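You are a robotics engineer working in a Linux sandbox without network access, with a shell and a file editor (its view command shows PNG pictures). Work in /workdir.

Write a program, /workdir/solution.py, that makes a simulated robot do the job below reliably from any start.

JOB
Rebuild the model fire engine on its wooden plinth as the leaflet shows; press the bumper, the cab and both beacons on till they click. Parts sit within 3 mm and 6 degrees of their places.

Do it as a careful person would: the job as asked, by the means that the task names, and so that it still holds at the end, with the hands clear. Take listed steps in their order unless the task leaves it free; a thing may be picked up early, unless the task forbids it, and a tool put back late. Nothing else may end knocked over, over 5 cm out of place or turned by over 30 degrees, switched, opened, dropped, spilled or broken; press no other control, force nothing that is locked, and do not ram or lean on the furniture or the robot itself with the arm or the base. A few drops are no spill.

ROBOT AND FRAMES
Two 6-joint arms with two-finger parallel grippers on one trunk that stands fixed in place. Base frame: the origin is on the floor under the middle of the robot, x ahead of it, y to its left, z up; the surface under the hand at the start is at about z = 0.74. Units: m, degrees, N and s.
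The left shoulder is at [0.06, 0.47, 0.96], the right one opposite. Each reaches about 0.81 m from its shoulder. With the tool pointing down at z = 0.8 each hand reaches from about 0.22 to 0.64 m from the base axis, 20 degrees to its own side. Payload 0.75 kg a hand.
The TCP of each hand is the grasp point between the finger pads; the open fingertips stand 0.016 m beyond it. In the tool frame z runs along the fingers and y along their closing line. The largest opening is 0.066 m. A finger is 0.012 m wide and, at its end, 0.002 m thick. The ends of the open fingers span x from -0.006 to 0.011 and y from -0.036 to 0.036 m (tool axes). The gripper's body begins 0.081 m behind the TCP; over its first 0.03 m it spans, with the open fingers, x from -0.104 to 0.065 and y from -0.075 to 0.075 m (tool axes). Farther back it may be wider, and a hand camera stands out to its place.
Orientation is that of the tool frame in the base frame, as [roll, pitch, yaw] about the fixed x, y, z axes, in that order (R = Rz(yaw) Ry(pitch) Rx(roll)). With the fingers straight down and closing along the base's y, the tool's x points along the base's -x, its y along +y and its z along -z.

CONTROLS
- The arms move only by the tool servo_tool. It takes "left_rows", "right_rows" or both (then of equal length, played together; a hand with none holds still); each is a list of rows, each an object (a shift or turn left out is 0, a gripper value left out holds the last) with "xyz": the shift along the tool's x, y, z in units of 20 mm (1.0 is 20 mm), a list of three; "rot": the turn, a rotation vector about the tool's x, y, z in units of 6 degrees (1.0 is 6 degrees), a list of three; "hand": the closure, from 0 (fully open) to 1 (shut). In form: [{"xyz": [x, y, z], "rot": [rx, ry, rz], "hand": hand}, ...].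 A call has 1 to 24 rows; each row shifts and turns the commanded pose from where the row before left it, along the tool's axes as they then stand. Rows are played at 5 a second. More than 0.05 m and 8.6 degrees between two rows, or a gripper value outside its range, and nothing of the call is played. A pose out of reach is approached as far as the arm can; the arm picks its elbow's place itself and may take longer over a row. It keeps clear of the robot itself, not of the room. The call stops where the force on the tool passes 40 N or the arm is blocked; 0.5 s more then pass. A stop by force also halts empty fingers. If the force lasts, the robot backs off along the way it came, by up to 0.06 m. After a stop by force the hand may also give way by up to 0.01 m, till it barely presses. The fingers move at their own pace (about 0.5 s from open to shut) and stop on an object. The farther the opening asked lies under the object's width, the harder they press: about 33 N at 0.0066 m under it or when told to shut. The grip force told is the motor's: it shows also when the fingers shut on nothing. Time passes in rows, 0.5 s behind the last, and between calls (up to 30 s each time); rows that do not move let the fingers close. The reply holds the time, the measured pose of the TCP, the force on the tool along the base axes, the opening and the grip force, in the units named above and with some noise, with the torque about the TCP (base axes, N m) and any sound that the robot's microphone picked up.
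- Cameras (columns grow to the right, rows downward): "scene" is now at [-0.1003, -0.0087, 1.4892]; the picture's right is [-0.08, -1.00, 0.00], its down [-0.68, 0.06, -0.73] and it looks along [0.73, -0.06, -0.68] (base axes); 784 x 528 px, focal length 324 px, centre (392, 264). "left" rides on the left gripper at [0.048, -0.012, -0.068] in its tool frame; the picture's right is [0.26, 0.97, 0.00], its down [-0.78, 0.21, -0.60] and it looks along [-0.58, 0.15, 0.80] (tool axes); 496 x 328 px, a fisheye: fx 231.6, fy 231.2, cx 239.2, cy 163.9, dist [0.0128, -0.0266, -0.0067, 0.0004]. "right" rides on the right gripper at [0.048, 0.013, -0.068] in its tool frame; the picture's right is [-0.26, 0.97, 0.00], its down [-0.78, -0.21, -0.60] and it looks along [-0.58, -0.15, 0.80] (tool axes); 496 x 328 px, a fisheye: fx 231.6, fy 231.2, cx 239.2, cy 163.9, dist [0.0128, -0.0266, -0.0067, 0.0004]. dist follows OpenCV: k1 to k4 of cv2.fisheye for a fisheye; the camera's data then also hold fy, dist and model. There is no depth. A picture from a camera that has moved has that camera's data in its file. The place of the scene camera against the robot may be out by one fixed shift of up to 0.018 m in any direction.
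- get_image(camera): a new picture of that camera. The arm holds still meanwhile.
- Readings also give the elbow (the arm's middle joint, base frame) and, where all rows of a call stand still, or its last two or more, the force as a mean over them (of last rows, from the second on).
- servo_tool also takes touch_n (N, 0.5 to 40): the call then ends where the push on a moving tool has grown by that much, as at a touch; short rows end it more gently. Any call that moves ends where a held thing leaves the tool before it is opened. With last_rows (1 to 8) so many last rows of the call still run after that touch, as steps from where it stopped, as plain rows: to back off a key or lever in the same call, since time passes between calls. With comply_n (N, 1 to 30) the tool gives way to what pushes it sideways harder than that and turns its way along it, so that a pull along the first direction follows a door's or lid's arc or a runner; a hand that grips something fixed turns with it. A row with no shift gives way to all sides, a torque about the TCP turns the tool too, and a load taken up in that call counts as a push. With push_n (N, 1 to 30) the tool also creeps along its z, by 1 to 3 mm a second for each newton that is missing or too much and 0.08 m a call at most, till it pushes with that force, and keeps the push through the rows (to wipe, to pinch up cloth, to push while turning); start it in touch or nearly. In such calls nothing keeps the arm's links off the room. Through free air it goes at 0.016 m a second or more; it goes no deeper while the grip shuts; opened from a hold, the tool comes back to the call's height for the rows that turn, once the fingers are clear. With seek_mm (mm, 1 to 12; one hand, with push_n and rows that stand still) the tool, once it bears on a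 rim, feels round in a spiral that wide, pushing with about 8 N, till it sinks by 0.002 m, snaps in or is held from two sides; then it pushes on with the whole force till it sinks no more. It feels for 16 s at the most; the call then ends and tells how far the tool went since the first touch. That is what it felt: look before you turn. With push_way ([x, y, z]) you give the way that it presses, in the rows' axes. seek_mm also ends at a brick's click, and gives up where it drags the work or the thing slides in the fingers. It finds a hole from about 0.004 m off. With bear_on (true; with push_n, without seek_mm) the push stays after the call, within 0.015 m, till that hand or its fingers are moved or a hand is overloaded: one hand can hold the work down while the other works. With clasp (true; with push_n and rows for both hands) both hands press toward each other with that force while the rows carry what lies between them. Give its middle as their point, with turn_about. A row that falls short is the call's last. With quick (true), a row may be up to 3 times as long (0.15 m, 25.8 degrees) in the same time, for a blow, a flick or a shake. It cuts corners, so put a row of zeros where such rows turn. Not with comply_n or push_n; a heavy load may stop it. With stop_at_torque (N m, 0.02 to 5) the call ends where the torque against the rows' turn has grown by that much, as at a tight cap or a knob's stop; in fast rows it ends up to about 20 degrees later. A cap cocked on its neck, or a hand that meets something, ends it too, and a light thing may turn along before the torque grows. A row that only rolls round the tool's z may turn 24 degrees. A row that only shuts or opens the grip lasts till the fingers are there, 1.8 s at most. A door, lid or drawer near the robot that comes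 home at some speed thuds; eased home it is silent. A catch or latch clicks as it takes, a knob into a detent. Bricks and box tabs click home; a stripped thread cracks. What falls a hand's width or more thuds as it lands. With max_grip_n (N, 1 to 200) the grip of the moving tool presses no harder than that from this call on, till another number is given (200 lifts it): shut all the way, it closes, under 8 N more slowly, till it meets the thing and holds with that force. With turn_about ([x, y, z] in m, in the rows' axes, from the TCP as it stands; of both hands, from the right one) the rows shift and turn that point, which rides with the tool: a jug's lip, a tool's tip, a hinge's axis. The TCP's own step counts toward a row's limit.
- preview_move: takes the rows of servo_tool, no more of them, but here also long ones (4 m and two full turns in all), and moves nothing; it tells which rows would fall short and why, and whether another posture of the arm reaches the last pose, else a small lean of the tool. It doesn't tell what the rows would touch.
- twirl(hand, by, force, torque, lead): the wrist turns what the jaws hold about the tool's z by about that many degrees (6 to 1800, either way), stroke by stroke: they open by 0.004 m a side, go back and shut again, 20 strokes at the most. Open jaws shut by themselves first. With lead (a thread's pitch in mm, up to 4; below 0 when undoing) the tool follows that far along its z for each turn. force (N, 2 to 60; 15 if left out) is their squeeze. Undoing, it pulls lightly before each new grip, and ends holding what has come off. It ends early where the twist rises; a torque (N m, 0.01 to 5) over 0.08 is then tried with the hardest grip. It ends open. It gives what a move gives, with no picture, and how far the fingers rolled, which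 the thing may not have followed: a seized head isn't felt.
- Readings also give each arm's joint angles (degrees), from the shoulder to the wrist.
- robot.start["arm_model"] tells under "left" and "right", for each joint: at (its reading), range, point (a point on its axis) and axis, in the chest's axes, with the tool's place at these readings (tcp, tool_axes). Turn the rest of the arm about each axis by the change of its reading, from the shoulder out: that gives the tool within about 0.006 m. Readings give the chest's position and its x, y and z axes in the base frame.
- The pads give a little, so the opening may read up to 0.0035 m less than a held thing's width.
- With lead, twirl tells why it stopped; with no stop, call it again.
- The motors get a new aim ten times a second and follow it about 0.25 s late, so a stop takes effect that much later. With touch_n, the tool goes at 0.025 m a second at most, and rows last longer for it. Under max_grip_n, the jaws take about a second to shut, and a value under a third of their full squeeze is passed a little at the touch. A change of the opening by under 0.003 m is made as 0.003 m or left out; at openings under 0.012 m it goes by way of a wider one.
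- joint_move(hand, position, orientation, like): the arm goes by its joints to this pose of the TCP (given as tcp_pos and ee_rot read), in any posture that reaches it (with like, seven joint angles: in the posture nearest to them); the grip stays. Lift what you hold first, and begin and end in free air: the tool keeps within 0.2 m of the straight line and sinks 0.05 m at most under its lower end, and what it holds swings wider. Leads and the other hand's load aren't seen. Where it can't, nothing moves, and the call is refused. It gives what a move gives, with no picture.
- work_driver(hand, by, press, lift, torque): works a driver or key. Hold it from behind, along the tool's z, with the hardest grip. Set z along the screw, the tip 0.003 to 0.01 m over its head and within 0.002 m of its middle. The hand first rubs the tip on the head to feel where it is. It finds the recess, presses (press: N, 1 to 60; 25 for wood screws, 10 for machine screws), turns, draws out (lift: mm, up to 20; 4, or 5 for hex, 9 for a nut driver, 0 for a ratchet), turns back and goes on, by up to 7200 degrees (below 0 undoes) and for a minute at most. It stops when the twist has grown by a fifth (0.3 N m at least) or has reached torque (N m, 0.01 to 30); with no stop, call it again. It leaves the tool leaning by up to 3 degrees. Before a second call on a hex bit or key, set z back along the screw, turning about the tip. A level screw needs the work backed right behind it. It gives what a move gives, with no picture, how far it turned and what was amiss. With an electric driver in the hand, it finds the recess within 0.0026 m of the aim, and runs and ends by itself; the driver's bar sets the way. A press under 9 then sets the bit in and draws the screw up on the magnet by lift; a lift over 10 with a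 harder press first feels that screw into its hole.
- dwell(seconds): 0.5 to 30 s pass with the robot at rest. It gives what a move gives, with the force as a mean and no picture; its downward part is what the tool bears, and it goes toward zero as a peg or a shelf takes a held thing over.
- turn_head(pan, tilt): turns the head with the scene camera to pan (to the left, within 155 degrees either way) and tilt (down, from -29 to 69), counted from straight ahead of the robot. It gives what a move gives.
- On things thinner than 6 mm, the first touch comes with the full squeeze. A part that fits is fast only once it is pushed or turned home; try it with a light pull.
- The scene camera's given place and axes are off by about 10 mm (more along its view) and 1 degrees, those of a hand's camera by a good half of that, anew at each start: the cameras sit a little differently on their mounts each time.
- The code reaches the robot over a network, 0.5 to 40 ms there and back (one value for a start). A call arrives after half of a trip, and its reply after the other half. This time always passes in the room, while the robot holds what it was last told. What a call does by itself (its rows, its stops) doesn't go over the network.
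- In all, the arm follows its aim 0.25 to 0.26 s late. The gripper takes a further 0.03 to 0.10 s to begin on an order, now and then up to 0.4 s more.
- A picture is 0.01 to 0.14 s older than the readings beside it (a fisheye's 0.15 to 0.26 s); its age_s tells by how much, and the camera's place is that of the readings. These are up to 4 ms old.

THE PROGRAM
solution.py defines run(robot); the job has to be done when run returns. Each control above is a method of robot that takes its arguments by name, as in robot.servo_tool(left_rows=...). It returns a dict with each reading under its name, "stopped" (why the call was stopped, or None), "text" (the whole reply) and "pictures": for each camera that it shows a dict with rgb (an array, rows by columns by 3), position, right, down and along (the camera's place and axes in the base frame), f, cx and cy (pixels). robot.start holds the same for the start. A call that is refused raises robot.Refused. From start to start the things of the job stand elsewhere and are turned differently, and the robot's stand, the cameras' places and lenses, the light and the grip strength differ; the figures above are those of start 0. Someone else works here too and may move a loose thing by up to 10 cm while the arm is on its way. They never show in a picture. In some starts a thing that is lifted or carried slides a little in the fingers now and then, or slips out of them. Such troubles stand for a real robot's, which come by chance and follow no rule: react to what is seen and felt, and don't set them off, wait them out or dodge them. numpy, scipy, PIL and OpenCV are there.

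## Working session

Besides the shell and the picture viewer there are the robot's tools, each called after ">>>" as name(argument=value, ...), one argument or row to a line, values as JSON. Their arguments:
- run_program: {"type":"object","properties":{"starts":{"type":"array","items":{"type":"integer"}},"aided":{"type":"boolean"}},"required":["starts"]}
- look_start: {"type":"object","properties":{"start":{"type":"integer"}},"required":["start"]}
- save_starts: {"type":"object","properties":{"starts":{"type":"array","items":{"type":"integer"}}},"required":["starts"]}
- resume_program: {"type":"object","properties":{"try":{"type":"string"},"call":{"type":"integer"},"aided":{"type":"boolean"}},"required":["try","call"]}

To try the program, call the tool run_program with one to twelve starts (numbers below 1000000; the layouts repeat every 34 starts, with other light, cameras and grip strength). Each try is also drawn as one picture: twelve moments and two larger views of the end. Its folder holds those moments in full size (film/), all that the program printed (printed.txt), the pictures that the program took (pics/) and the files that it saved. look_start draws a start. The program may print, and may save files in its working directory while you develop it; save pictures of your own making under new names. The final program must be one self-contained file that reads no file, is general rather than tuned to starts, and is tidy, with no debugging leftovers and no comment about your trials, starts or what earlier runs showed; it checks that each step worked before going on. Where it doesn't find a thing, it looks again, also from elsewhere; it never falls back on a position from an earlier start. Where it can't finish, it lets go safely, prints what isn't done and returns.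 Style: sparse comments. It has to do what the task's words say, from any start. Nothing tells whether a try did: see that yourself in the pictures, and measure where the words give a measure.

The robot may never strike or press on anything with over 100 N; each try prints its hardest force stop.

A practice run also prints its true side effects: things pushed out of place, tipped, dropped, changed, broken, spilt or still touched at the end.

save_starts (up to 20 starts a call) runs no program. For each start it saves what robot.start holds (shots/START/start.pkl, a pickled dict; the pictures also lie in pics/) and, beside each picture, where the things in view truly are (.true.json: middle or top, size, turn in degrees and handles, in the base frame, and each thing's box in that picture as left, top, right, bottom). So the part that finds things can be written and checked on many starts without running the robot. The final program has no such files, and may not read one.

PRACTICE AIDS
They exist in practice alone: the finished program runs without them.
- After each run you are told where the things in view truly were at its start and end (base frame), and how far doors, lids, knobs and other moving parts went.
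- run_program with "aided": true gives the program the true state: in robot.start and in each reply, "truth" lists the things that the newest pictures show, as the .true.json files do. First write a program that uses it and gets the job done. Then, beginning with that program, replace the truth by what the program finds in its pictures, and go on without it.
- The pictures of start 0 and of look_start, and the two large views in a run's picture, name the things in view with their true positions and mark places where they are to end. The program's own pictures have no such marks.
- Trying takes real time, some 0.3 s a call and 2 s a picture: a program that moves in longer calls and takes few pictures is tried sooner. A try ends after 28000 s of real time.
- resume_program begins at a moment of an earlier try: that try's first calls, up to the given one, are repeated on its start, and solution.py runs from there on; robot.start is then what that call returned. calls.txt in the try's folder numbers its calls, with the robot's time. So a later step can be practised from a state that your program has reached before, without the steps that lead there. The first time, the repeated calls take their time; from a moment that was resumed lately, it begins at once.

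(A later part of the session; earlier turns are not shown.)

>>> run_program(
  starts=[240,243,249,257,263,273],
)

```text
start 240: the program ran to its end; ended at 1803 s after 1465 calls; force stops 0; side effects: none; picture: runs/056_start240/film.png
truly, at the start (base frame, m): fire engine chassis middle [0.511, -0.047, 0.784], turned -90.0 degrees; headlight panel middle [0.711, 0.176, 0.749], turned 1.0 degrees; brass bell middle [0.552, 0.232, 0.756], turned 147.0 degrees; siren middle [0.597, 0.186, 0.758], turned 79.0 degrees; cab interior middle [0.333, 0.152, 0.765], turned 57.0 degrees; engine cover middle [0.306, 0.258, 0.761], turned -113.0 degrees; tool locker middle [0.633, -0.387, 0.752], turned -148.0 degrees; yellow ladder middle [0.524, -0.31, 0.755], turned 142.0 degrees; boom cradle middle [0.512, -0.462, 0.767], turned 147.0 degrees; boom turret middle [0.374, -0.297, 0.764], turned 57.0 degrees; main boom middle [0.401, -0.052, 0.758], turned -88.0 degrees; basket boom middle [0.324, -0.12, 0.754], turned 93.0 degrees; rescue basket middle [0.387, -0.364, 0.76], turned 71.0 degrees; front bumper middle [0.629, 0.289, 0.753], turned 25.0 degrees; fire engine cab middle [0.418, 0.376, 0.778], turned 40.0 degrees; amber beacon middle [0.34, 0.329, 0.755], turned -50.0 degrees
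truly, at the end (base frame, m): fire engine chassis middle [0.511, -0.047, 0.784], turned -90.0 degrees; headlight panel middle [0.511, 0.111, 0.8], turned -90.0 degrees; siren middle [0.481, 0.115, 0.8], turned -90.0 degrees; cab interior middle [0.511, 0.074, 0.801], turned -91.0 degrees; engine cover middle [0.511, 0.01, 0.809], turned -90.0 degrees; tool locker middle [0.483, -0.087, 0.819], turned -90.0 degrees; boom cradle middle [0.511, -0.021, 0.831], turned -90.0 degrees; boom turret middle [0.511, -0.177, 0.828], turned 0.0 degrees; main boom middle [0.512, -0.092, 0.848], turned -90.0 degrees; basket boom middle [0.512, -0.11, 0.858], turned -90.0 degrees; rescue basket middle [0.511, -0.21, 0.868], turned 90.0 degrees; front bumper middle [0.511, 0.117, 0.788], turned -90.0 degrees; fire engine cab middle [0.511, 0.065, 0.814], turned -90.0 degrees; amber beacon middle [0.495, 0.075, 0.845], turned -153.0 degrees; amber beacon middle [0.527, 0.075, 0.845], turned -87.0 degrees

start 243: the program ran to its end; ended at 2276 s after 1744 calls; force stops 0; side effects: none; picture: runs/056_start243/film.png
truly, at the start (base frame, m): fire engine chassis middle [0.52, -0.043, 0.784], turned 92.0 degrees; headlight panel middle [0.511, 0.192, 0.757], turned -2.0 degrees; brass bell middle [0.585, 0.3, 0.756], turned -54.0 degrees; siren middle [0.545, 0.283, 0.758], turned 94.0 degrees; cab interior middle [0.441, 0.206, 0.765], turned 111.0 degrees; engine cover middle [0.325, 0.22, 0.761], turned -55.0 degrees; tool locker middle [0.536, -0.435, 0.755], turned 65.0 degrees; yellow ladder middle [0.526, -0.297, 0.755], turned -43.0 degrees; boom cradle middle [0.361, 0.088, 0.767], turned 92.0 degrees; boom turret middle [0.424, -0.468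, 0.764], turned -18.0 degrees; main boom middle [0.403, -0.118, 0.758], turned 106.0 degrees; basket boom middle [0.302, -0.21, 0.754], turned 94.0 degrees; rescue basket middle [0.31, -0.415, 0.76], turned -11.0 degrees; front bumper middle [0.715, 0.232, 0.748], turned 161.0 degrees; fire engine cab middle [0.412, 0.294, 0.778], turned -97.0 degrees; amber beacon middle [0.411, 0.119, 0.755], turned -85.0 degrees
truly, at the end (base frame, m): fire engine chassis middle [0.52, -0.043, 0.784], turned 92.0 degrees; headlight panel middle [0.525, -0.2, 0.8], turned 91.0 degrees; brass bell middle [0.495, -0.207, 0.799], turned -84.0 degrees; cab interior middle [0.524, -0.164, 0.801], turned 92.0 degrees; engine cover middle [0.522, -0.1, 0.809], turned -89.0 degrees; tool locker middle [0.547, -0.003, 0.819], turned 92.0 degrees; yellow ladder middle [0.491, -0.004, 0.819], turned -89.0 degrees; boom cradle middle [0.521, -0.069, 0.831], turned 92.0 degrees; boom turret middle [0.516, 0.087, 0.828], turned -178.0 degrees; main boom middle [0.519, 0.002, 0.848], turned 92.0 degrees; basket boom middle [0.518, 0.019, 0.858], turned 92.0 degrees; rescue basket middle [0.515, 0.119, 0.868], turned 91.0 degrees; front bumper middle [0.525, -0.207, 0.788], turned 91.0 degrees; fire engine cab middle [0.524, -0.156, 0.814], turned 92.0 degrees; amber beacon middle [0.508, -0.166, 0.845], turned -124.0 degrees; amber beacon middle [0.54, -0.165, 0.845], turned -129.0 degrees

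start 249: the program ran to its end; ended at 1558 s after 1287 calls; force stops 0; side effects: none; picture: runs/056_start249/film.png
truly, at the start (base frame, m): fire engine chassis middle [0.507, -0.07, 0.784], turned -91.0 degrees; headlight panel middle [0.6, 0.033, 0.757], turned -179.0 degrees; brass bell middle [0.593, 0.132, 0.756], turned 89.0 degrees; siren middle [0.587, 0.194, 0.758], turned 152.0 degrees; cab interior middle [0.315, 0.172, 0.765], turned -73.0 degrees; engine cover middle [0.326, 0.062, 0.761], turned -106.0 degrees; tool locker middle [0.602, -0.422, 0.755], turned 171.0 degrees; yellow ladder middle [0.487, -0.365, 0.755], turned -88.0 degrees; boom cradle middle [0.292, -0.272, 0.767], turned -41.0 degrees; boom turret middle [0.495, -0.464, 0.764], turned -130.0 degrees; main boom middle [0.397, -0.074, 0.758], turned -88.0 degrees; basket boom middle [0.327, -0.083, 0.754], turned -90.0 degrees; rescue basket middle [0.339, -0.427, 0.76], turned 33.0 degrees; front bumper middle [0.559, 0.308, 0.756], turned 55.0 degrees; fire engine cab middle [0.412, 0.39, 0.776], turned -101.0 degrees; amber beacon middle [0.461, 0.2, 0.755], turned -5.0 degrees
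truly, at the end (base frame, m): fire engine chassis middle [0.508, -0.071, 0.784], turned -91.0 degrees; headlight panel middle [0.51, 0.087, 0.8], turned -91.0 degrees; brass bell middle [0.54, 0.092, 0.799], turned 137.0 degrees; siren middle [0.48, 0.092, 0.8], turned -91.0 degrees; cab interior middle [0.509, 0.051, 0.801], turned -91.0 degrees; engine cover middle [0.508, -0.013, 0.809], turned -91.0 degrees; tool locker middle [0.479, -0.11, 0.819], turned -91.0 degrees; yellow ladder middle [0.535, -0.111, 0.819], turned 90.0 degrees; boom cradle middle [0.508, -0.045, 0.831], turned -91.0 degrees; boom turret middle [0.506, -0.2, 0.828], turned -91.0 degrees; main boom middle [0.508, -0.115, 0.848], turned -91.0 degrees; basket boom middle [0.508, -0.133, 0.858], turned -91.0 degrees; rescue basket middle [0.507, -0.232, 0.868], turned 89.0 degrees; front bumper middle [0.51, 0.093, 0.788], turned -91.0 degrees; fire engine cab middle [0.509, 0.042, 0.814], turned -91.0 degrees; amber beacon middle [0.525, 0.051, 0.845], turned 18.0 degrees

start 257: the program ran to its end; ended at 685 s after 422 calls; force stops 0; side effects: none; picture: runs/056_start257/film.png
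truly, at the start (base frame, m): fire engine chassis middle [0.461, -0.081, 0.784], turned -90.0 degrees; headlight panel middle [0.534, 0.231, 0.757], turned -118.0 degrees; brass bell middle [0.439, 0.224, 0.756], turned 165.0 degrees; cab interior middle [0.519, 0.324, 0.765], turned -69.0 degrees; engine cover middle [0.361, 0.072, 0.761], turned -95.0 degrees; tool locker middle [0.529, -0.466, 0.755], turned -166.0 degrees; yellow ladder middle [0.571, -0.393, 0.752], turned -177.0 degrees; boom cradle middle [0.315, -0.105, 0.767], turned 179.0 degrees; boom turret middle [0.292, -0.312, 0.764], turned 52.0 degrees; main boom middle [0.351, -0.086, 0.758], turned -88.0 degrees; basket boom middle [0.276, -0.146, 0.754], turned 92.0 degrees; rescue basket middle [0.322, -0.507, 0.76], turned 109.0 degrees; front bumper middle [0.499, 0.168, 0.756], turned -74.0 degrees; fire engine cab middle [0.42, 0.334, 0.778], turned -40.0 degrees; amber beacon middle [0.262, 0.194, 0.755], turned -127.0 degrees; amber beacon middle [0.383, 0.136, 0.755], turned 7.0 degrees
truly, at the end (base frame, m): fire engine chassis middle [0.461, -0.081, 0.784], turned -90.0 degrees; headlight panel middle [0.461, 0.076, 0.8], turned -90.0 degrees; siren middle [0.759, 0.122, 0.75], turned 2.0 degrees; cab interior middle [0.519, 0.324, 0.765], turned -69.0 degrees; engine cover middle [0.361, 0.072, 0.761], turned -95.0 degrees; tool locker middle [0.529, -0.466, 0.755], turned -166.0 degrees; yellow ladder middle [0.571, -0.393, 0.752], turned -177.0 degrees; boom cradle middle [0.315, -0.105, 0.767], turned 179.0 degrees; boom turret middle [0.292, -0.312, 0.764], turned 52.0 degrees; main boom middle [0.351, -0.086, 0.758], turned -88.0 degrees; basket boom middle [0.276, -0.146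, 0.754], turned 92.0 degrees; rescue basket middle [0.322, -0.507, 0.76], turned 109.0 degrees; front bumper middle [0.461, 0.083, 0.788], turned -90.0 degrees; fire engine cab middle [0.42, 0.334, 0.778], turned -40.0 degrees
Stopped: the siren won't go on. Not done: siren, bell, interior, cab, left beacon, right beacon, engine cover, cradle, ladder, locker, turret, main boom, basket boom, basket.

start 263: the program ran to its end; ended at 1671 s after 1354 calls; force stops 0; side effects: none; picture: runs/056_start263/film.png
truly, at the start (base frame, m): fire engine chassis middle [0.504, -0.144, 0.784], turned -91.0 degrees; headlight panel middle [0.597, 0.2, 0.757], turned 133.0 degrees; brass bell middle [0.478, 0.171, 0.756], turned -22.0 degrees; siren middle [0.477, 0.075, 0.758], turned 154.0 degrees; cab interior middle [0.311, 0.139, 0.765], turned -46.0 degrees; engine cover middle [0.356, 0.065, 0.761], turned 34.0 degrees; tool locker middle [0.581, -0.483, 0.755], turned -22.0 degrees; yellow ladder middle [0.549, -0.395, 0.755], turned 14.0 degrees; boom cradle middle [0.392, -0.013, 0.767], turned 174.0 degrees; boom turret middle [0.439, -0.545, 0.764], turned -31.0 degrees; main boom middle [0.394, -0.147, 0.758], turned -89.0 degrees; basket boom middle [0.338, -0.143, 0.754], turned -100.0 degrees; rescue basket middle [0.33, -0.319, 0.76], turned 141.0 degrees; front bumper middle [0.596, 0.114, 0.756], turned -140.0 degrees; fire engine cab middle [0.503, 0.265, 0.778], turned 175.0 degrees; amber beacon middle [0.362, 0.285, 0.755], turned -67.0 degrees
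truly, at the end (base frame, m): fire engine chassis middle [0.505, -0.144, 0.784], turned -91.0 degrees; headlight panel middle [0.508, 0.013, 0.8], turned -91.0 degrees; brass bell middle [0.538, 0.018, 0.799], turned -131.0 degrees; siren middle [0.478, 0.019, 0.8], turned -91.0 degrees; cab interior middle [0.508, -0.023, 0.801], turned -91.0 degrees; engine cover middle [0.506, -0.088, 0.809], turned 89.0 degrees; tool locker middle [0.476, -0.184, 0.819], turned 88.0 degrees; boom cradle middle [0.505, -0.118, 0.831], turned -91.0 degrees; boom turret middle [0.503, -0.275, 0.828], turned -1.0 degrees; main boom middle [0.504, -0.19, 0.848], turned -91.0 degrees; basket boom middle [0.504, -0.207, 0.858], turned -90.0 degrees; rescue basket middle [0.503, -0.307, 0.868], turned -90.0 degrees; front bumper middle [0.508, 0.019, 0.788], turned -91.0 degrees; fire engine cab middle [0.507, -0.032, 0.814], turned -91.0 degrees; amber beacon middle [0.491, -0.022, 0.845], turned 119.0 degrees; amber beacon middle [0.523, -0.023, 0.845], turned -146.0 degrees

start 273: the program ran to its end; ended at 2540 s after 2266 calls; force stops 0; side effects: none; picture: runs/056_start273/film.png
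truly, at the start (base frame, m): fire engine chassis middle [0.59, -0.062, 0.784], turned -90.0 degrees; headlight panel middle [0.737, 0.249, 0.749], turned -99.0 degrees; brass bell middle [0.585, 0.207, 0.756], turned 18.0 degrees; siren middle [0.678, 0.178, 0.758], turned 5.0 degrees; cab interior middle [0.632, 0.35, 0.765], turned 143.0 degrees; engine cover middle [0.502, 0.246, 0.761], turned 149.0 degrees; tool locker middle [0.674, -0.366, 0.755], turned 16.0 degrees; yellow ladder middle [0.586, -0.421, 0.755], turned 71.0 degrees; boom cradle middle [0.437, -0.353, 0.767], turned -115.0 degrees; boom turret middle [0.441, -0.266, 0.764], turned 26.0 degrees; main boom middle [0.488, 0.074, 0.758], turned -103.0 degrees; basket boom middle [0.378, -0.16, 0.754], turned 89.0 degrees; rescue basket middle [0.468, -0.488, 0.76], turned -122.0 degrees; front bumper middle [0.654, 0.27, 0.756], turned -51.0 degrees; fire engine cab middle [0.425, 0.351, 0.778], turned 26.0 degrees; amber beacon middle [0.375, 0.233, 0.755], turned -53.0 degrees
truly, at the end (base frame, m): fire engine chassis middle [0.58, -0.034, 0.784], turned -89.0 degrees; headlight panel middle [0.576, 0.137, 0.795], turned -86.0 degrees; brass bell middle [0.608, 0.151, 0.772], turned -105.0 degrees; siren middle [0.547, 0.128, 0.8], turned -88.0 degrees; cab interior middle [0.578, 0.088, 0.801], turned -89.0 degrees; engine cover middle [0.502, 0.245, 0.761], turned 149.0 degrees; tool locker middle [0.674, -0.367, 0.755], turned 16.0 degrees; yellow ladder middle [0.586, -0.421, 0.755], turned 71.0 degrees; boom cradle middle [0.437, -0.353, 0.767], turned -115.0 degrees; boom turret middle [0.441, -0.266, 0.764], turned 26.0 degrees; main boom middle [0.488, 0.074, 0.758], turned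 -103.0 degrees; basket boom middle [0.379, -0.16, 0.754], turned 89.0 degrees; rescue basket middle [0.469, -0.488, 0.76], turned -122.0 degrees; front bumper middle [0.576, 0.13, 0.788], turned -88.0 degrees; fire engine cab middle [0.578, 0.079, 0.814], turned -89.0 degrees; amber beacon middle [0.561, 0.088, 0.845], turned 102.0 degrees
Stopped: the engine cover's seat is out of reach. Not done: engine cover, cradle, ladder, locker, turret, main boom, basket boom, basket.
```

```bash
cat /tmp/endv.py
```

```text
# usage: endv.py RUN:x,y,yaw ...  (true chassis middle at the end)
from dev import *
rows=[]
for a in sys.argv[1:]:
    run,c=a.split(':'); x,y,yaw=map(float,c.split(',')); C=pose((x*1000,y*1000,748),rz(yaw*DEG))
    fs=sorted((f for f in glob.glob('runs/%s/pics/*.png'%run) if 'scene' not in f and '/000_' not in f),key=lambda f:int(os.path.basename(f).split('_')[0]))
    pics=[]
    for f in fs[-16:]:
        d=json.load(open(f[:-3]+'json')); d['rgb']=cv2.imread(f)[:,:,::-1]; p=Picture(d); p.f_=f; pics.append(p)
    row=[]
    for name,at,half in (('bell',(-163.6,30.2,50),60),('panel',(-158,0,52),70),('beacons',(-123,0,97),110),('ladder',(40,28,72),120),('basket',(163,0,118),80)):
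        P=apply(C,at); p=max(pics,key=lambda p:p.T[:3,2]@unit(P-p.T[:3,3])-np.linalg.norm(P-p.T[:3,3])/3000)
        u,v=p.project(P); im=cv2.getRectSubPix(p.rgb,(2*half,2*half),(float(u),float(v)))
        im=cv2.resize((255*np.clip(im/255*1.15,0,1)**.7).astype(np.uint8),(260,260),interpolation=cv2.INTER_CUBIC)
        cv2.putText(im,'%s %s %s'%(run[9:],name,os.path.basename(p.f_)[:-4]),(3,14),0,.45,(255,255,0),1); row.append(im)
    rows.append(np.hstack(row)); print(run,len(fs))
cv2.imwrite('v/a.png',np.vstack(rows)[:,:,::-1])
```

```bash
cd /workdir; cmp solution.py /tmp/solution_056.py && echo same; ./py /tmp/endv.py 056_start240:0.511,-0.047,-90 056_start243:0.52,-0.043,92 056_start249:0.508,-0.071,-91 056_start263:0.505,-0.144,-91; ls runs/056_start257/pics | tail -3; ls runs/056_start273/pics | tail -3; sed -n 1,107p src/i_plan.py; sed -n 143,260p src/i_plan.py
```

```text
same
056_start240 173
056_start243 216
056_start249 158
056_start263 158
456_left.png
461_left.json
461_left.png
996_left.png
999_left.json
999_left.png


# Choosing hands, grasps and places to regrip

DETOUR = 5.0


class Plan:
    """One transfer: the part is taken at 'spin' of its pose and set down at 'goal', its seat or a spot on the mat."""

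    def __init__(self, cost, arm, grasp, width, opening, spin=np.eye(4), goal=None, final=False):
        self.cost, self.arm, self.grasp, self.width, self.opening = cost, arm, grasp, width, opening
        self.spin, self.goal, self.final = spin, goal, final


def backed(tool, by):
    """The tool drawn up and off what lies between its fingers."""
    return pose(tool[:3, 3] + by * unit(UP - tool[2, 1] * tool[:3, 1]), tool[:3, :3])


def hold_strains(arm, tools):
    steep = (tools[..., 2, 2] < -0.5) & (np.abs(tools[..., 2, 1]) < 0.5)
    strains = np.full(steep.shape, np.inf)
    if steep.any():
        tools = tools[steep]
        glance = np.arccos(0.58 * tools[:, 2, 0] - 0.81 * tools[:, 2, 2]) / DEG
        strains[steep] = ((arm.strain(tools) + arm.strain(tools + pose(UP * 35) - np.eye(4))) / 2
                          + (np.maximum(glance - 50, 0) / 20) ** 2)
    return strains


def crowding(scene, thing, T, grasp, opening, least):
    """A cost for how near the hand comes to other things on its way down to this grasp."""
    tool, gap = T @ grasp, np.inf
    for dz in (0, 10, 24, 50):
        hand = backed(tool, dz)
        gap = min(gap, scene.hand_gap(hand, opening, [thing], 5) - min(dz / 10, 2))
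        if gap < least or dz < 20 and min(gap_between(BODY, hand, thing.shape, T, 8) - 4, *(
                gap_between(FINGER, F, thing.shape, T, 8) for F in finger_poses(hand, opening))) < min(least, 0.8):
            return np.inf
    return 0.3 * max(3 - gap, 0) ** 2


def best_opening(scene, thing, T, grasp, width, margin=None):
    """The cost of the room that the hand has at this grasp, and how wide to open. Setting down needs only a margin."""
    found = (np.inf, OPEN)
    if scene.gap(BODY, T @ grasp, [thing], 5) < 4 + min(margin or 0, 0):
        return found
    if margin:
        drop = thing.kind.drop
        squeeze = sum(weight * max(2.5 - scene.hand_gap(raised(T @ grasp, dz), width, [thing], 3), 0) ** 2
                      for dz, weight in ([(0, 0.3), (drop, 0.6), (2 * drop, 1.2)] if drop else [(0, 1.2)]))
        ways, T = [(squeeze, width + 5, margin)], raised(T, drop)
    else:
        ways = [(0, max(width + 16, 32), 1.2), (0.7, width + 8, 1.0), (2, width + 5, 0.4)]
    for penalty, opening, least in ways:
        if penalty < found[0] and opening < OPEN + 8:
            opening = min(opening, OPEN)
            found = min(found, (penalty + crowding(scene, thing, T, grasp, opening, least), opening))
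    return found


def cheapest(costs, check, effort):
    """The index with the least cost once check(index) has added its (cost, opening), that cost and that opening."""
    costs, openings = costs.copy(), {}
    while costs.min() < np.inf:
        index = np.unravel_index(costs.argmin(), costs.shape) if len(openings) < effort else min(
            openings, key=lambda checked: costs[checked])
        if index in openings:
            return (index, costs[index], openings[index]) if costs[index] < np.inf else None
        extra, openings[index] = check(*index)
        costs[index] += extra
    return None


def free_spots(scene, thing, count):
    """Places on the mat with room around them, well apart."""
    spots = np.array([(x, y, 5) for x in range(-120, 121, 20) for y in range(-380, 381, 20)], float)
    room = (BOARD + 25 - np.abs(spots[:, :2])).min(1)
    for other in scene.things[1:]:
        if other is not thing:
            room = np.minimum(room, other.shape.distance(apply(inv(other.T), spots), 80))
    chosen = []
    for k in range(count):
        chosen.append(spots[(room - k % 2 * 0.4 * np.abs(spots[:, 1] - scene.midline)).argmax()])
        room = np.where(np.linalg.norm(spots - chosen[-1], axis=1) < 200 / count ** 0.5, -1e3, room)
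    return chosen


def lay(shape, up, spots, fold=1):
    """Poses on the mat, at each spot and turned all ways, in which this direction of the shape points up."""
    height = shape.middle @ up - (shape.corners @ up).min()
    poses = [pose([*spot[:2], height], rz(yaw) @ tilt_to(up)) @ pose(-shape.middle)
             for spot in spots for yaw in np.arange(0, 360 / fold, 20) * DEG]
    return [T for T in poses if (np.abs(apply(T, shape.corners)[:, :2]) < BOARD - 5).all()]


def reachable_seat(arms, scene, thing, seat):
    """The seat, tipped toward the robot if no hand can hold the part there upright."""
    kind = thing.kind
    for tip in (0, 4, 8, 12):
        T = nudge(seat, np.array([0, 0, 0.2 * tip, 0, -tip * DEG, 0]))
        costs = np.array([hold_strains(arm, (T @ kind.spins)[:, None] @ kind.grasps) for arm in arms])
        if cheapest(costs, lambda a, s, g: best_opening(
                scene, thing, T @ kind.spins[s], kind.grasps[g], kind.widths[g], 0.2), 300):
            return T
    return None


def unwanted(arms, grasps, T, shunned):
    """A cost for grasps that are like those that have failed on this part."""
    costs = np.zeros((len(arms), len(grasps)))
    for arm, tool in shunned:
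        costs[arms.index(arm)] += 3.0 * (np.abs(T @ grasps - tool)[:, :3, :3].max((1, 2)) < 0.3)
    return costs


@functools.cache
def turning_grasps(kind, up):
    """Grasps on a toppled part, their widths, and the cost of the best way to turn it over without meeting the mat."""
    grasps, widths, poor = kind.slanted(np.array(up))
    costs = np.full(len(grasps), np.inf)
    for _, held, cost in kind.turnings(np.array(up))[1:]:
        axes, heights = held @ grasps[:, :3, :3], grasps[:, :3, 3] @ held - (kind.shape.corners @ held).min()
        axes[:, 1] = -np.abs(axes[:, 1])
        gaps = heights + np.minimum((axes @ FINGER.corners.T).min(1) + axes[:, 1] * (widths + 5) / 2,
                                    (axes @ BODY.corners.T).min(1) - 4)
        total = cost + 2 * (1 + axes[:, 2]) + 0.3 * np.maximum(4 - gaps, 0) ** 2
        costs = np.where(gaps > -0.5, np.minimum(costs, total), costs)
    return grasps, widths, poor + costs


def plan_fetch(arms, scene, thing, shunned=()):
    """A hold by which a toppled part can be turned over, else a slanted one that brings it nearer; or None."""
    up = upper_side(thing.T)
    for phase in range(-1 if up[2] < 1 else 0, 12):
        grasps, widths, costs = turning_grasps(thing.kind, tuple(up)) if phase < 0 else thing.kind.slanted(up, phase)
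        costs = costs + unwanted(arms, grasps, thing.T, shunned) + [hold_strains(arm, thing.T @ grasps) for arm in arms]
        if found := cheapest(costs, lambda a, g: best_opening(scene, thing, thing.T, grasps[g], widths[g]), 12000):
            (a, g), cost, opening = found
            return Plan(cost, arms[a], grasps[g], widths[g], opening)
    return None


def plan_laying(arms, scene, holder):
    """Where to lay the held part so that it comes to lie better than it did, or at least no worse; or None."""
    load, grasp = holder.load, inv(holder.load.place)
    kind, spots = load.thing.kind, free_spots(scene, load.thing, 12)
    ways = [(up, T, cost) for up, held, cost in kind.turnings(upper_side(load.origin))
            for T in lay(kind.shape, held, spots)]
    ups, poses, costs = (np.array(column) for column in zip(*ways))

    def check(i):
        gap = scene.hand_gap(poses[i] @ grasp, load.width + 5, [load.thing], 4)
        if gap < -1.5 or scene.gap(kind.shape, raised(poses[i], 4), [load.thing, scene.board]) < 10:
            return np.inf, OPEN
        onward = 0
        if ups[i, 2] < 1:
            grasps, _, turning = turning_grasps(kind, tuple(ups[i]))
            T = pose(poses[i, :3, 3], tilt_to(poses[i, :3, :3] @ ups[i]) @ poses[i, :3, :3])
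            onward = min(*((turning + hold_strains(arm, T @ grasps)).min() for arm in arms), 50) / 2
        return 0.3 * (4 - gap) ** 2 + onward, OPEN

    tools = poses @ grasp
    costs = costs + holder.strain(tools, 0.3) + holder.strain(tools + pose(UP * 35) - np.eye(4), 0)
    found = cheapest(costs, check, 9000)
    return found and Plan(found[1], holder, grasp, load.width, OPEN, goal=poses[found[0]])


def touches(spot):
    """Tool poses from all round whose closed fingertips touch this spot, and the point of the tool that does."""
    ways = [rz(toward) @ ry(np.pi - lean) @ rz(spin) for toward in np.arange(-80, 81, 20) * DEG
            for lean in np.arange(0, 50, 6) * DEG for spin in np.arange(0, 360, 15) * DEG]
    tips = np.array([(3.9 - np.clip(50 * R[2, 0], -5, 5), -np.clip(50 * R[2, 1], -1.5, 1.5), 16) for R in ways])
    return np.array([pose(spot, R) @ pose(-tip) for R, tip in zip(ways, tips)]), tips


def touch_strains(arm, tools):
    return arm.strain(tools, 2) + arm.strain(tools + pose(UP * 25) - np.eye(4), 2)


def plan_transfer(arms, scene, thing, seat, shunned=(), holder=None, direct=True, spots=6):
    """The first transfer of the easiest way to bring an upright part to its seat, or None.

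    Every hold starts with its strain as its cost, and is checked for room only when the best way uses it.
    """
    kind, openings = thing.kind, {}
    if upper_side(holder.load.origin if holder else thing.T)[2] < 1:
        return None
    stops = [thing.T, seat] + lay(thing.shape, UP, free_spots(scene, thing, spots), len(kind.spins))
    grasps, widths, ranks = kind.grasps, kind.widths, kind.ranks
    if holder:
        grasps = np.r_[grasps, [inv(holder.load.place)]]
        widths, ranks = np.r_[widths, holder.load.width], np.r_[ranks, 0]
    costs = np.array([[hold_strains(arm, (T @ kind.spins)[:, None] @ grasps) for arm in arms] for T in stops])
    costs[1] += 0.5 * costs[1] + 0.5 * ranks
    costs[0] += 0.3 * ranks + np.stack([unwanted(arms, grasps, thing.T @ spin, shunned) for spin in kind.spins], 1)
    costs[2:] *= 0.6
    if holder:
        hold = (0, arms.index(holder), 0, len(grasps) - 1)
        costs[0], costs[hold], openings[hold] = np.inf, 0, OPEN
    best = costs.min(2)
    while len(openings) < 2500:
        first, second = ((best[end] + best[1:]).reshape(len(stops) - 1, -1) for end in (0, 1))
        total = first.min(1) + np.r_[0 if direct else np.inf, second[1:].min(1) + DETOUR]
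        k = int(total.argmin())
        if total[k] == np.inf:
            break
        (a, g), (b, h) = (divmod(int(leg[k].argmin()), len(grasps)) for leg in (first, second))
        holds = [(0, a, g), (k + 1, a, g)] + [(1, b, h), (k + 1, b, h)] * bool(k)
        holds = [(stop, i, int(costs[stop, i, :, j].argmin()), j) for stop, i, j in holds]
        unchecked = sorted(hold for hold in holds if hold not in openings)
        if not unchecked:
            return Plan(total[k], arms[a], grasps[g], widths[g], openings[holds[0]],
                        kind.spins[holds[0][2]], stops[k + 1] @ kind.spins[holds[1][2]], k == 0)
        stop, _, spin, g = hold = unchecked[0]
        T = stops[stop] @ kind.spins[spin]
        if stop > 1 and scene.gap(thing.shape, T, [thing, scene.board], 8) < 7:
            costs[stop] = np.inf
        else:
            margins = (-3, -0.5) if holder and g == len(grasps) - 1 else (None, 0.2)
            extra, openings[hold] = best_opening(scene, thing, T, grasps[g], widths[g], margins[stop == 1])
            costs[hold] += extra
        best[stop] = costs[stop].min(1)
    if spots < 24 and best[0].min() < np.inf:
```

View /workdir/runs/056_start257/film.png

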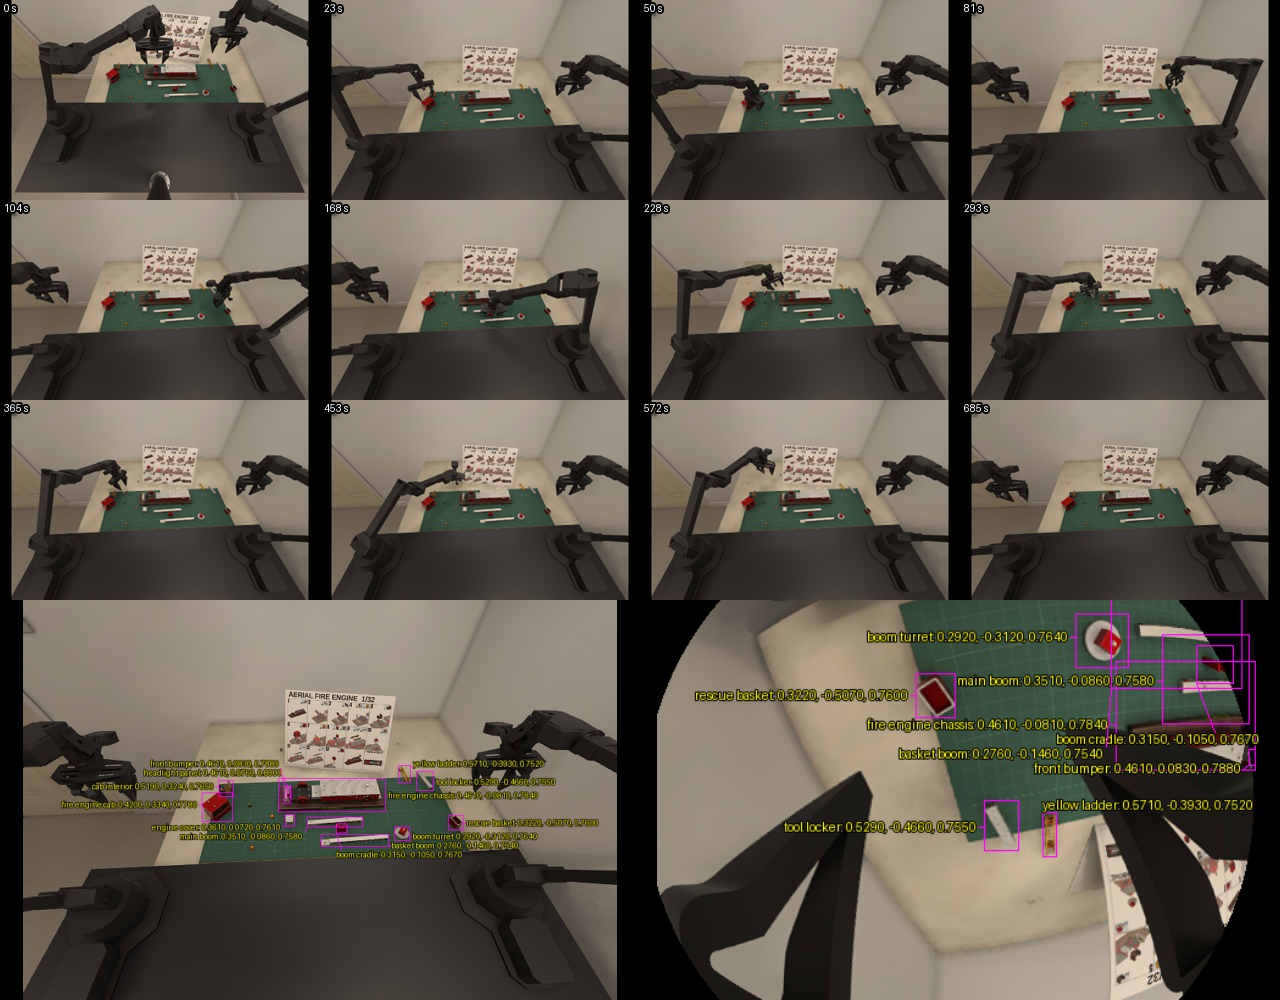

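View /workdir/runs/056_start273/film.png

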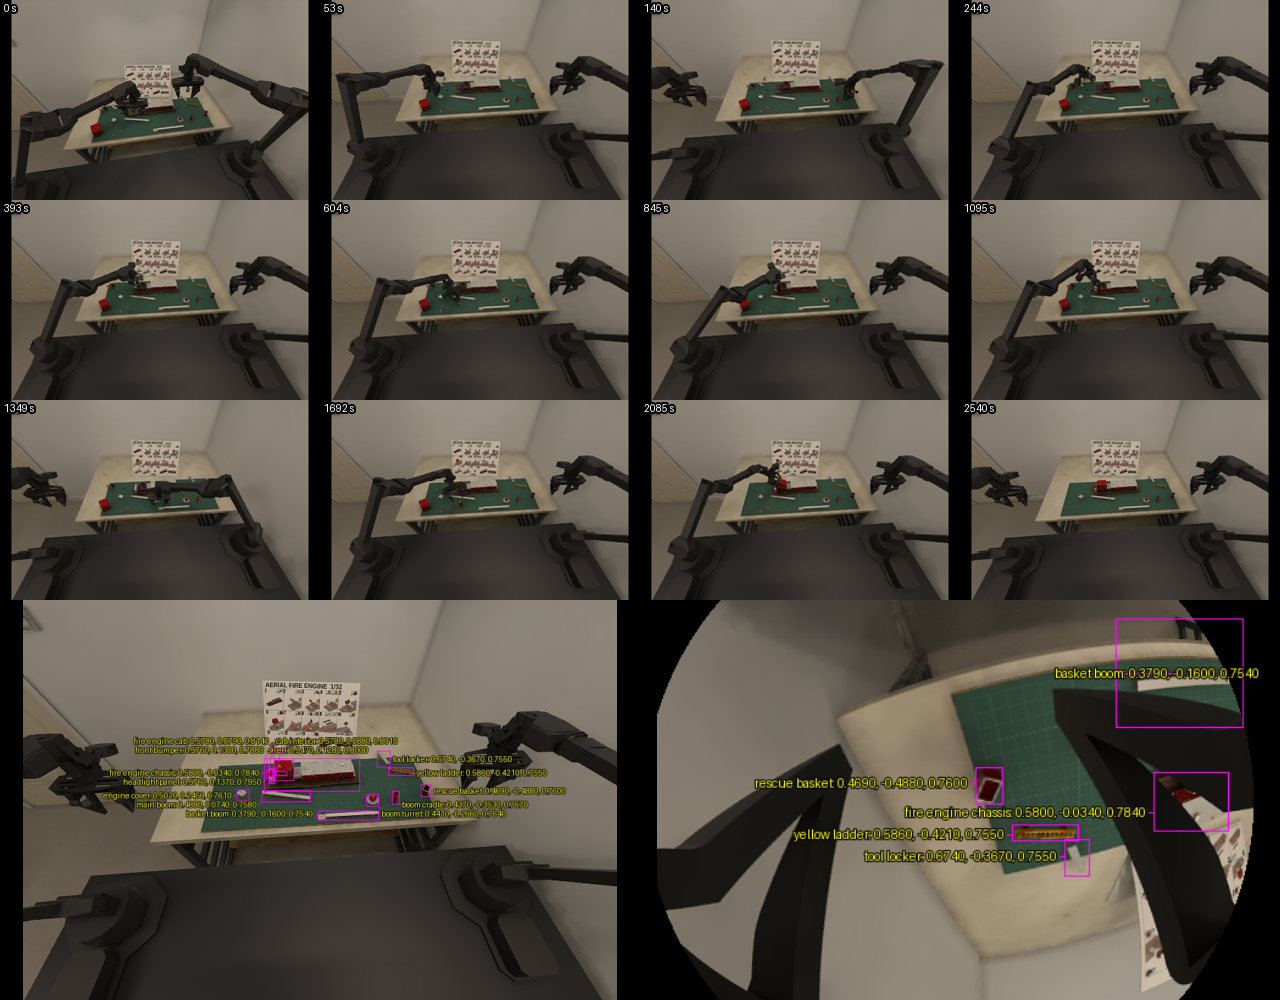

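View /workdir/v/a.png

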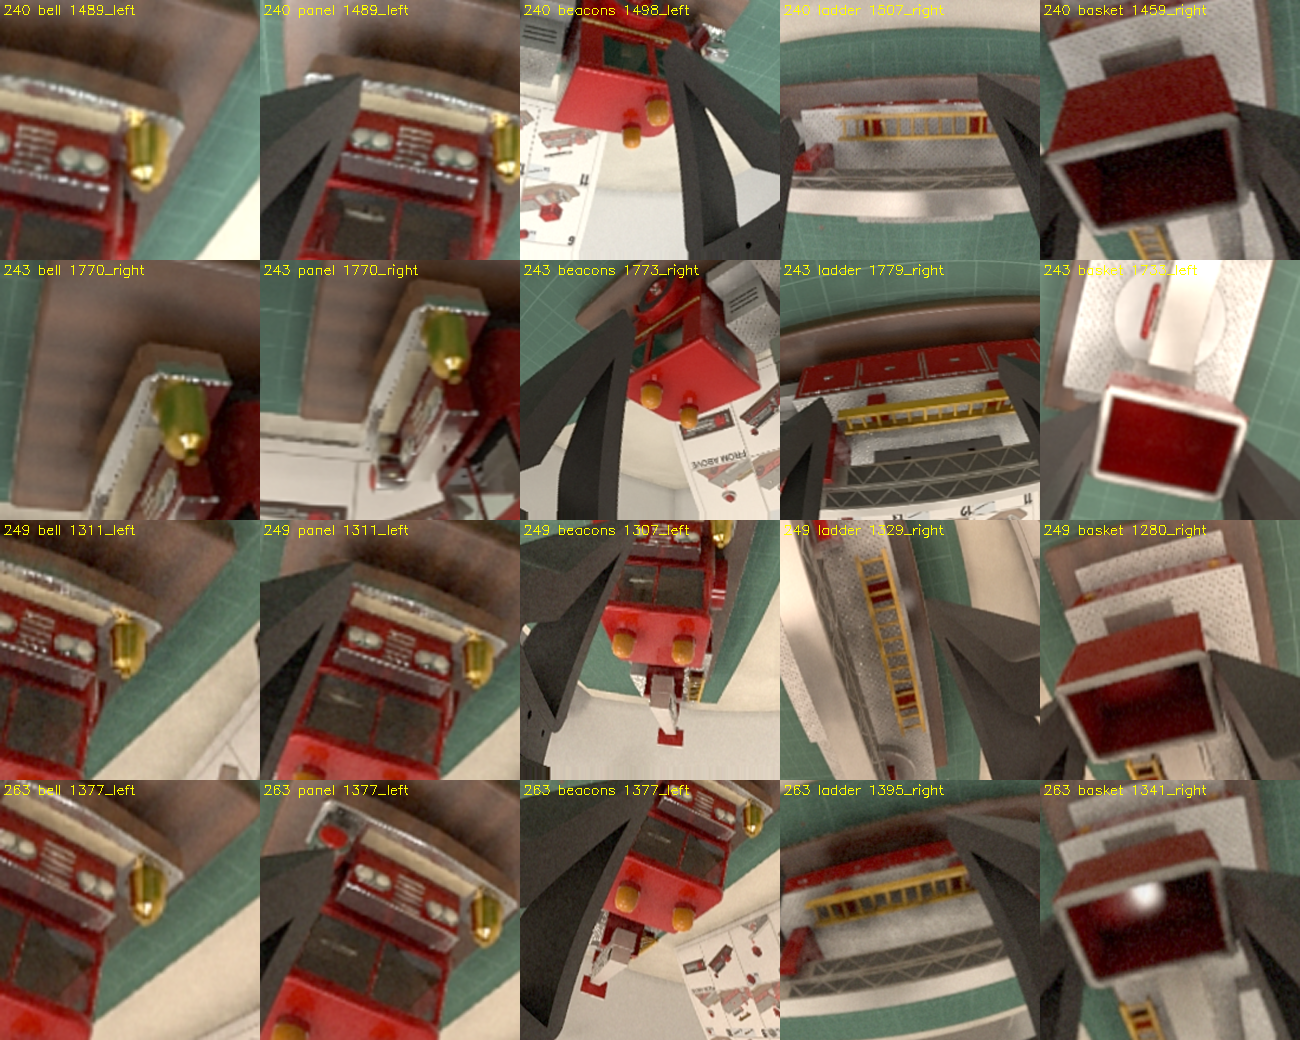

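```bash
cd /workdir; for s in 240 243 249 257 263 273; do echo == $s $(ls runs/056_start$s | tr '\n' ' '); grep -i -E "left the tool|thud|stopped" runs/056_start$s/calls.txt | head -5 | cut -c1-160; done; grep -l -i "left the tool" -r runs/056_start257 runs/056_start273 --include=*.txt --include=*.json 2>/dev/null | head -3
```

```text
== 240 calls.txt film film.png pics printed.txt solution.py
== 243 calls.txt film film.png pics printed.txt solution.py
== 249 calls.txt film film.png pics printed.txt solution.py
== 257 calls.txt film film.png pics printed.txt solution.py
== 263 calls.txt film film.png pics printed.txt solution.py
== 273 calls.txt film film.png pics printed.txt solution.py
```

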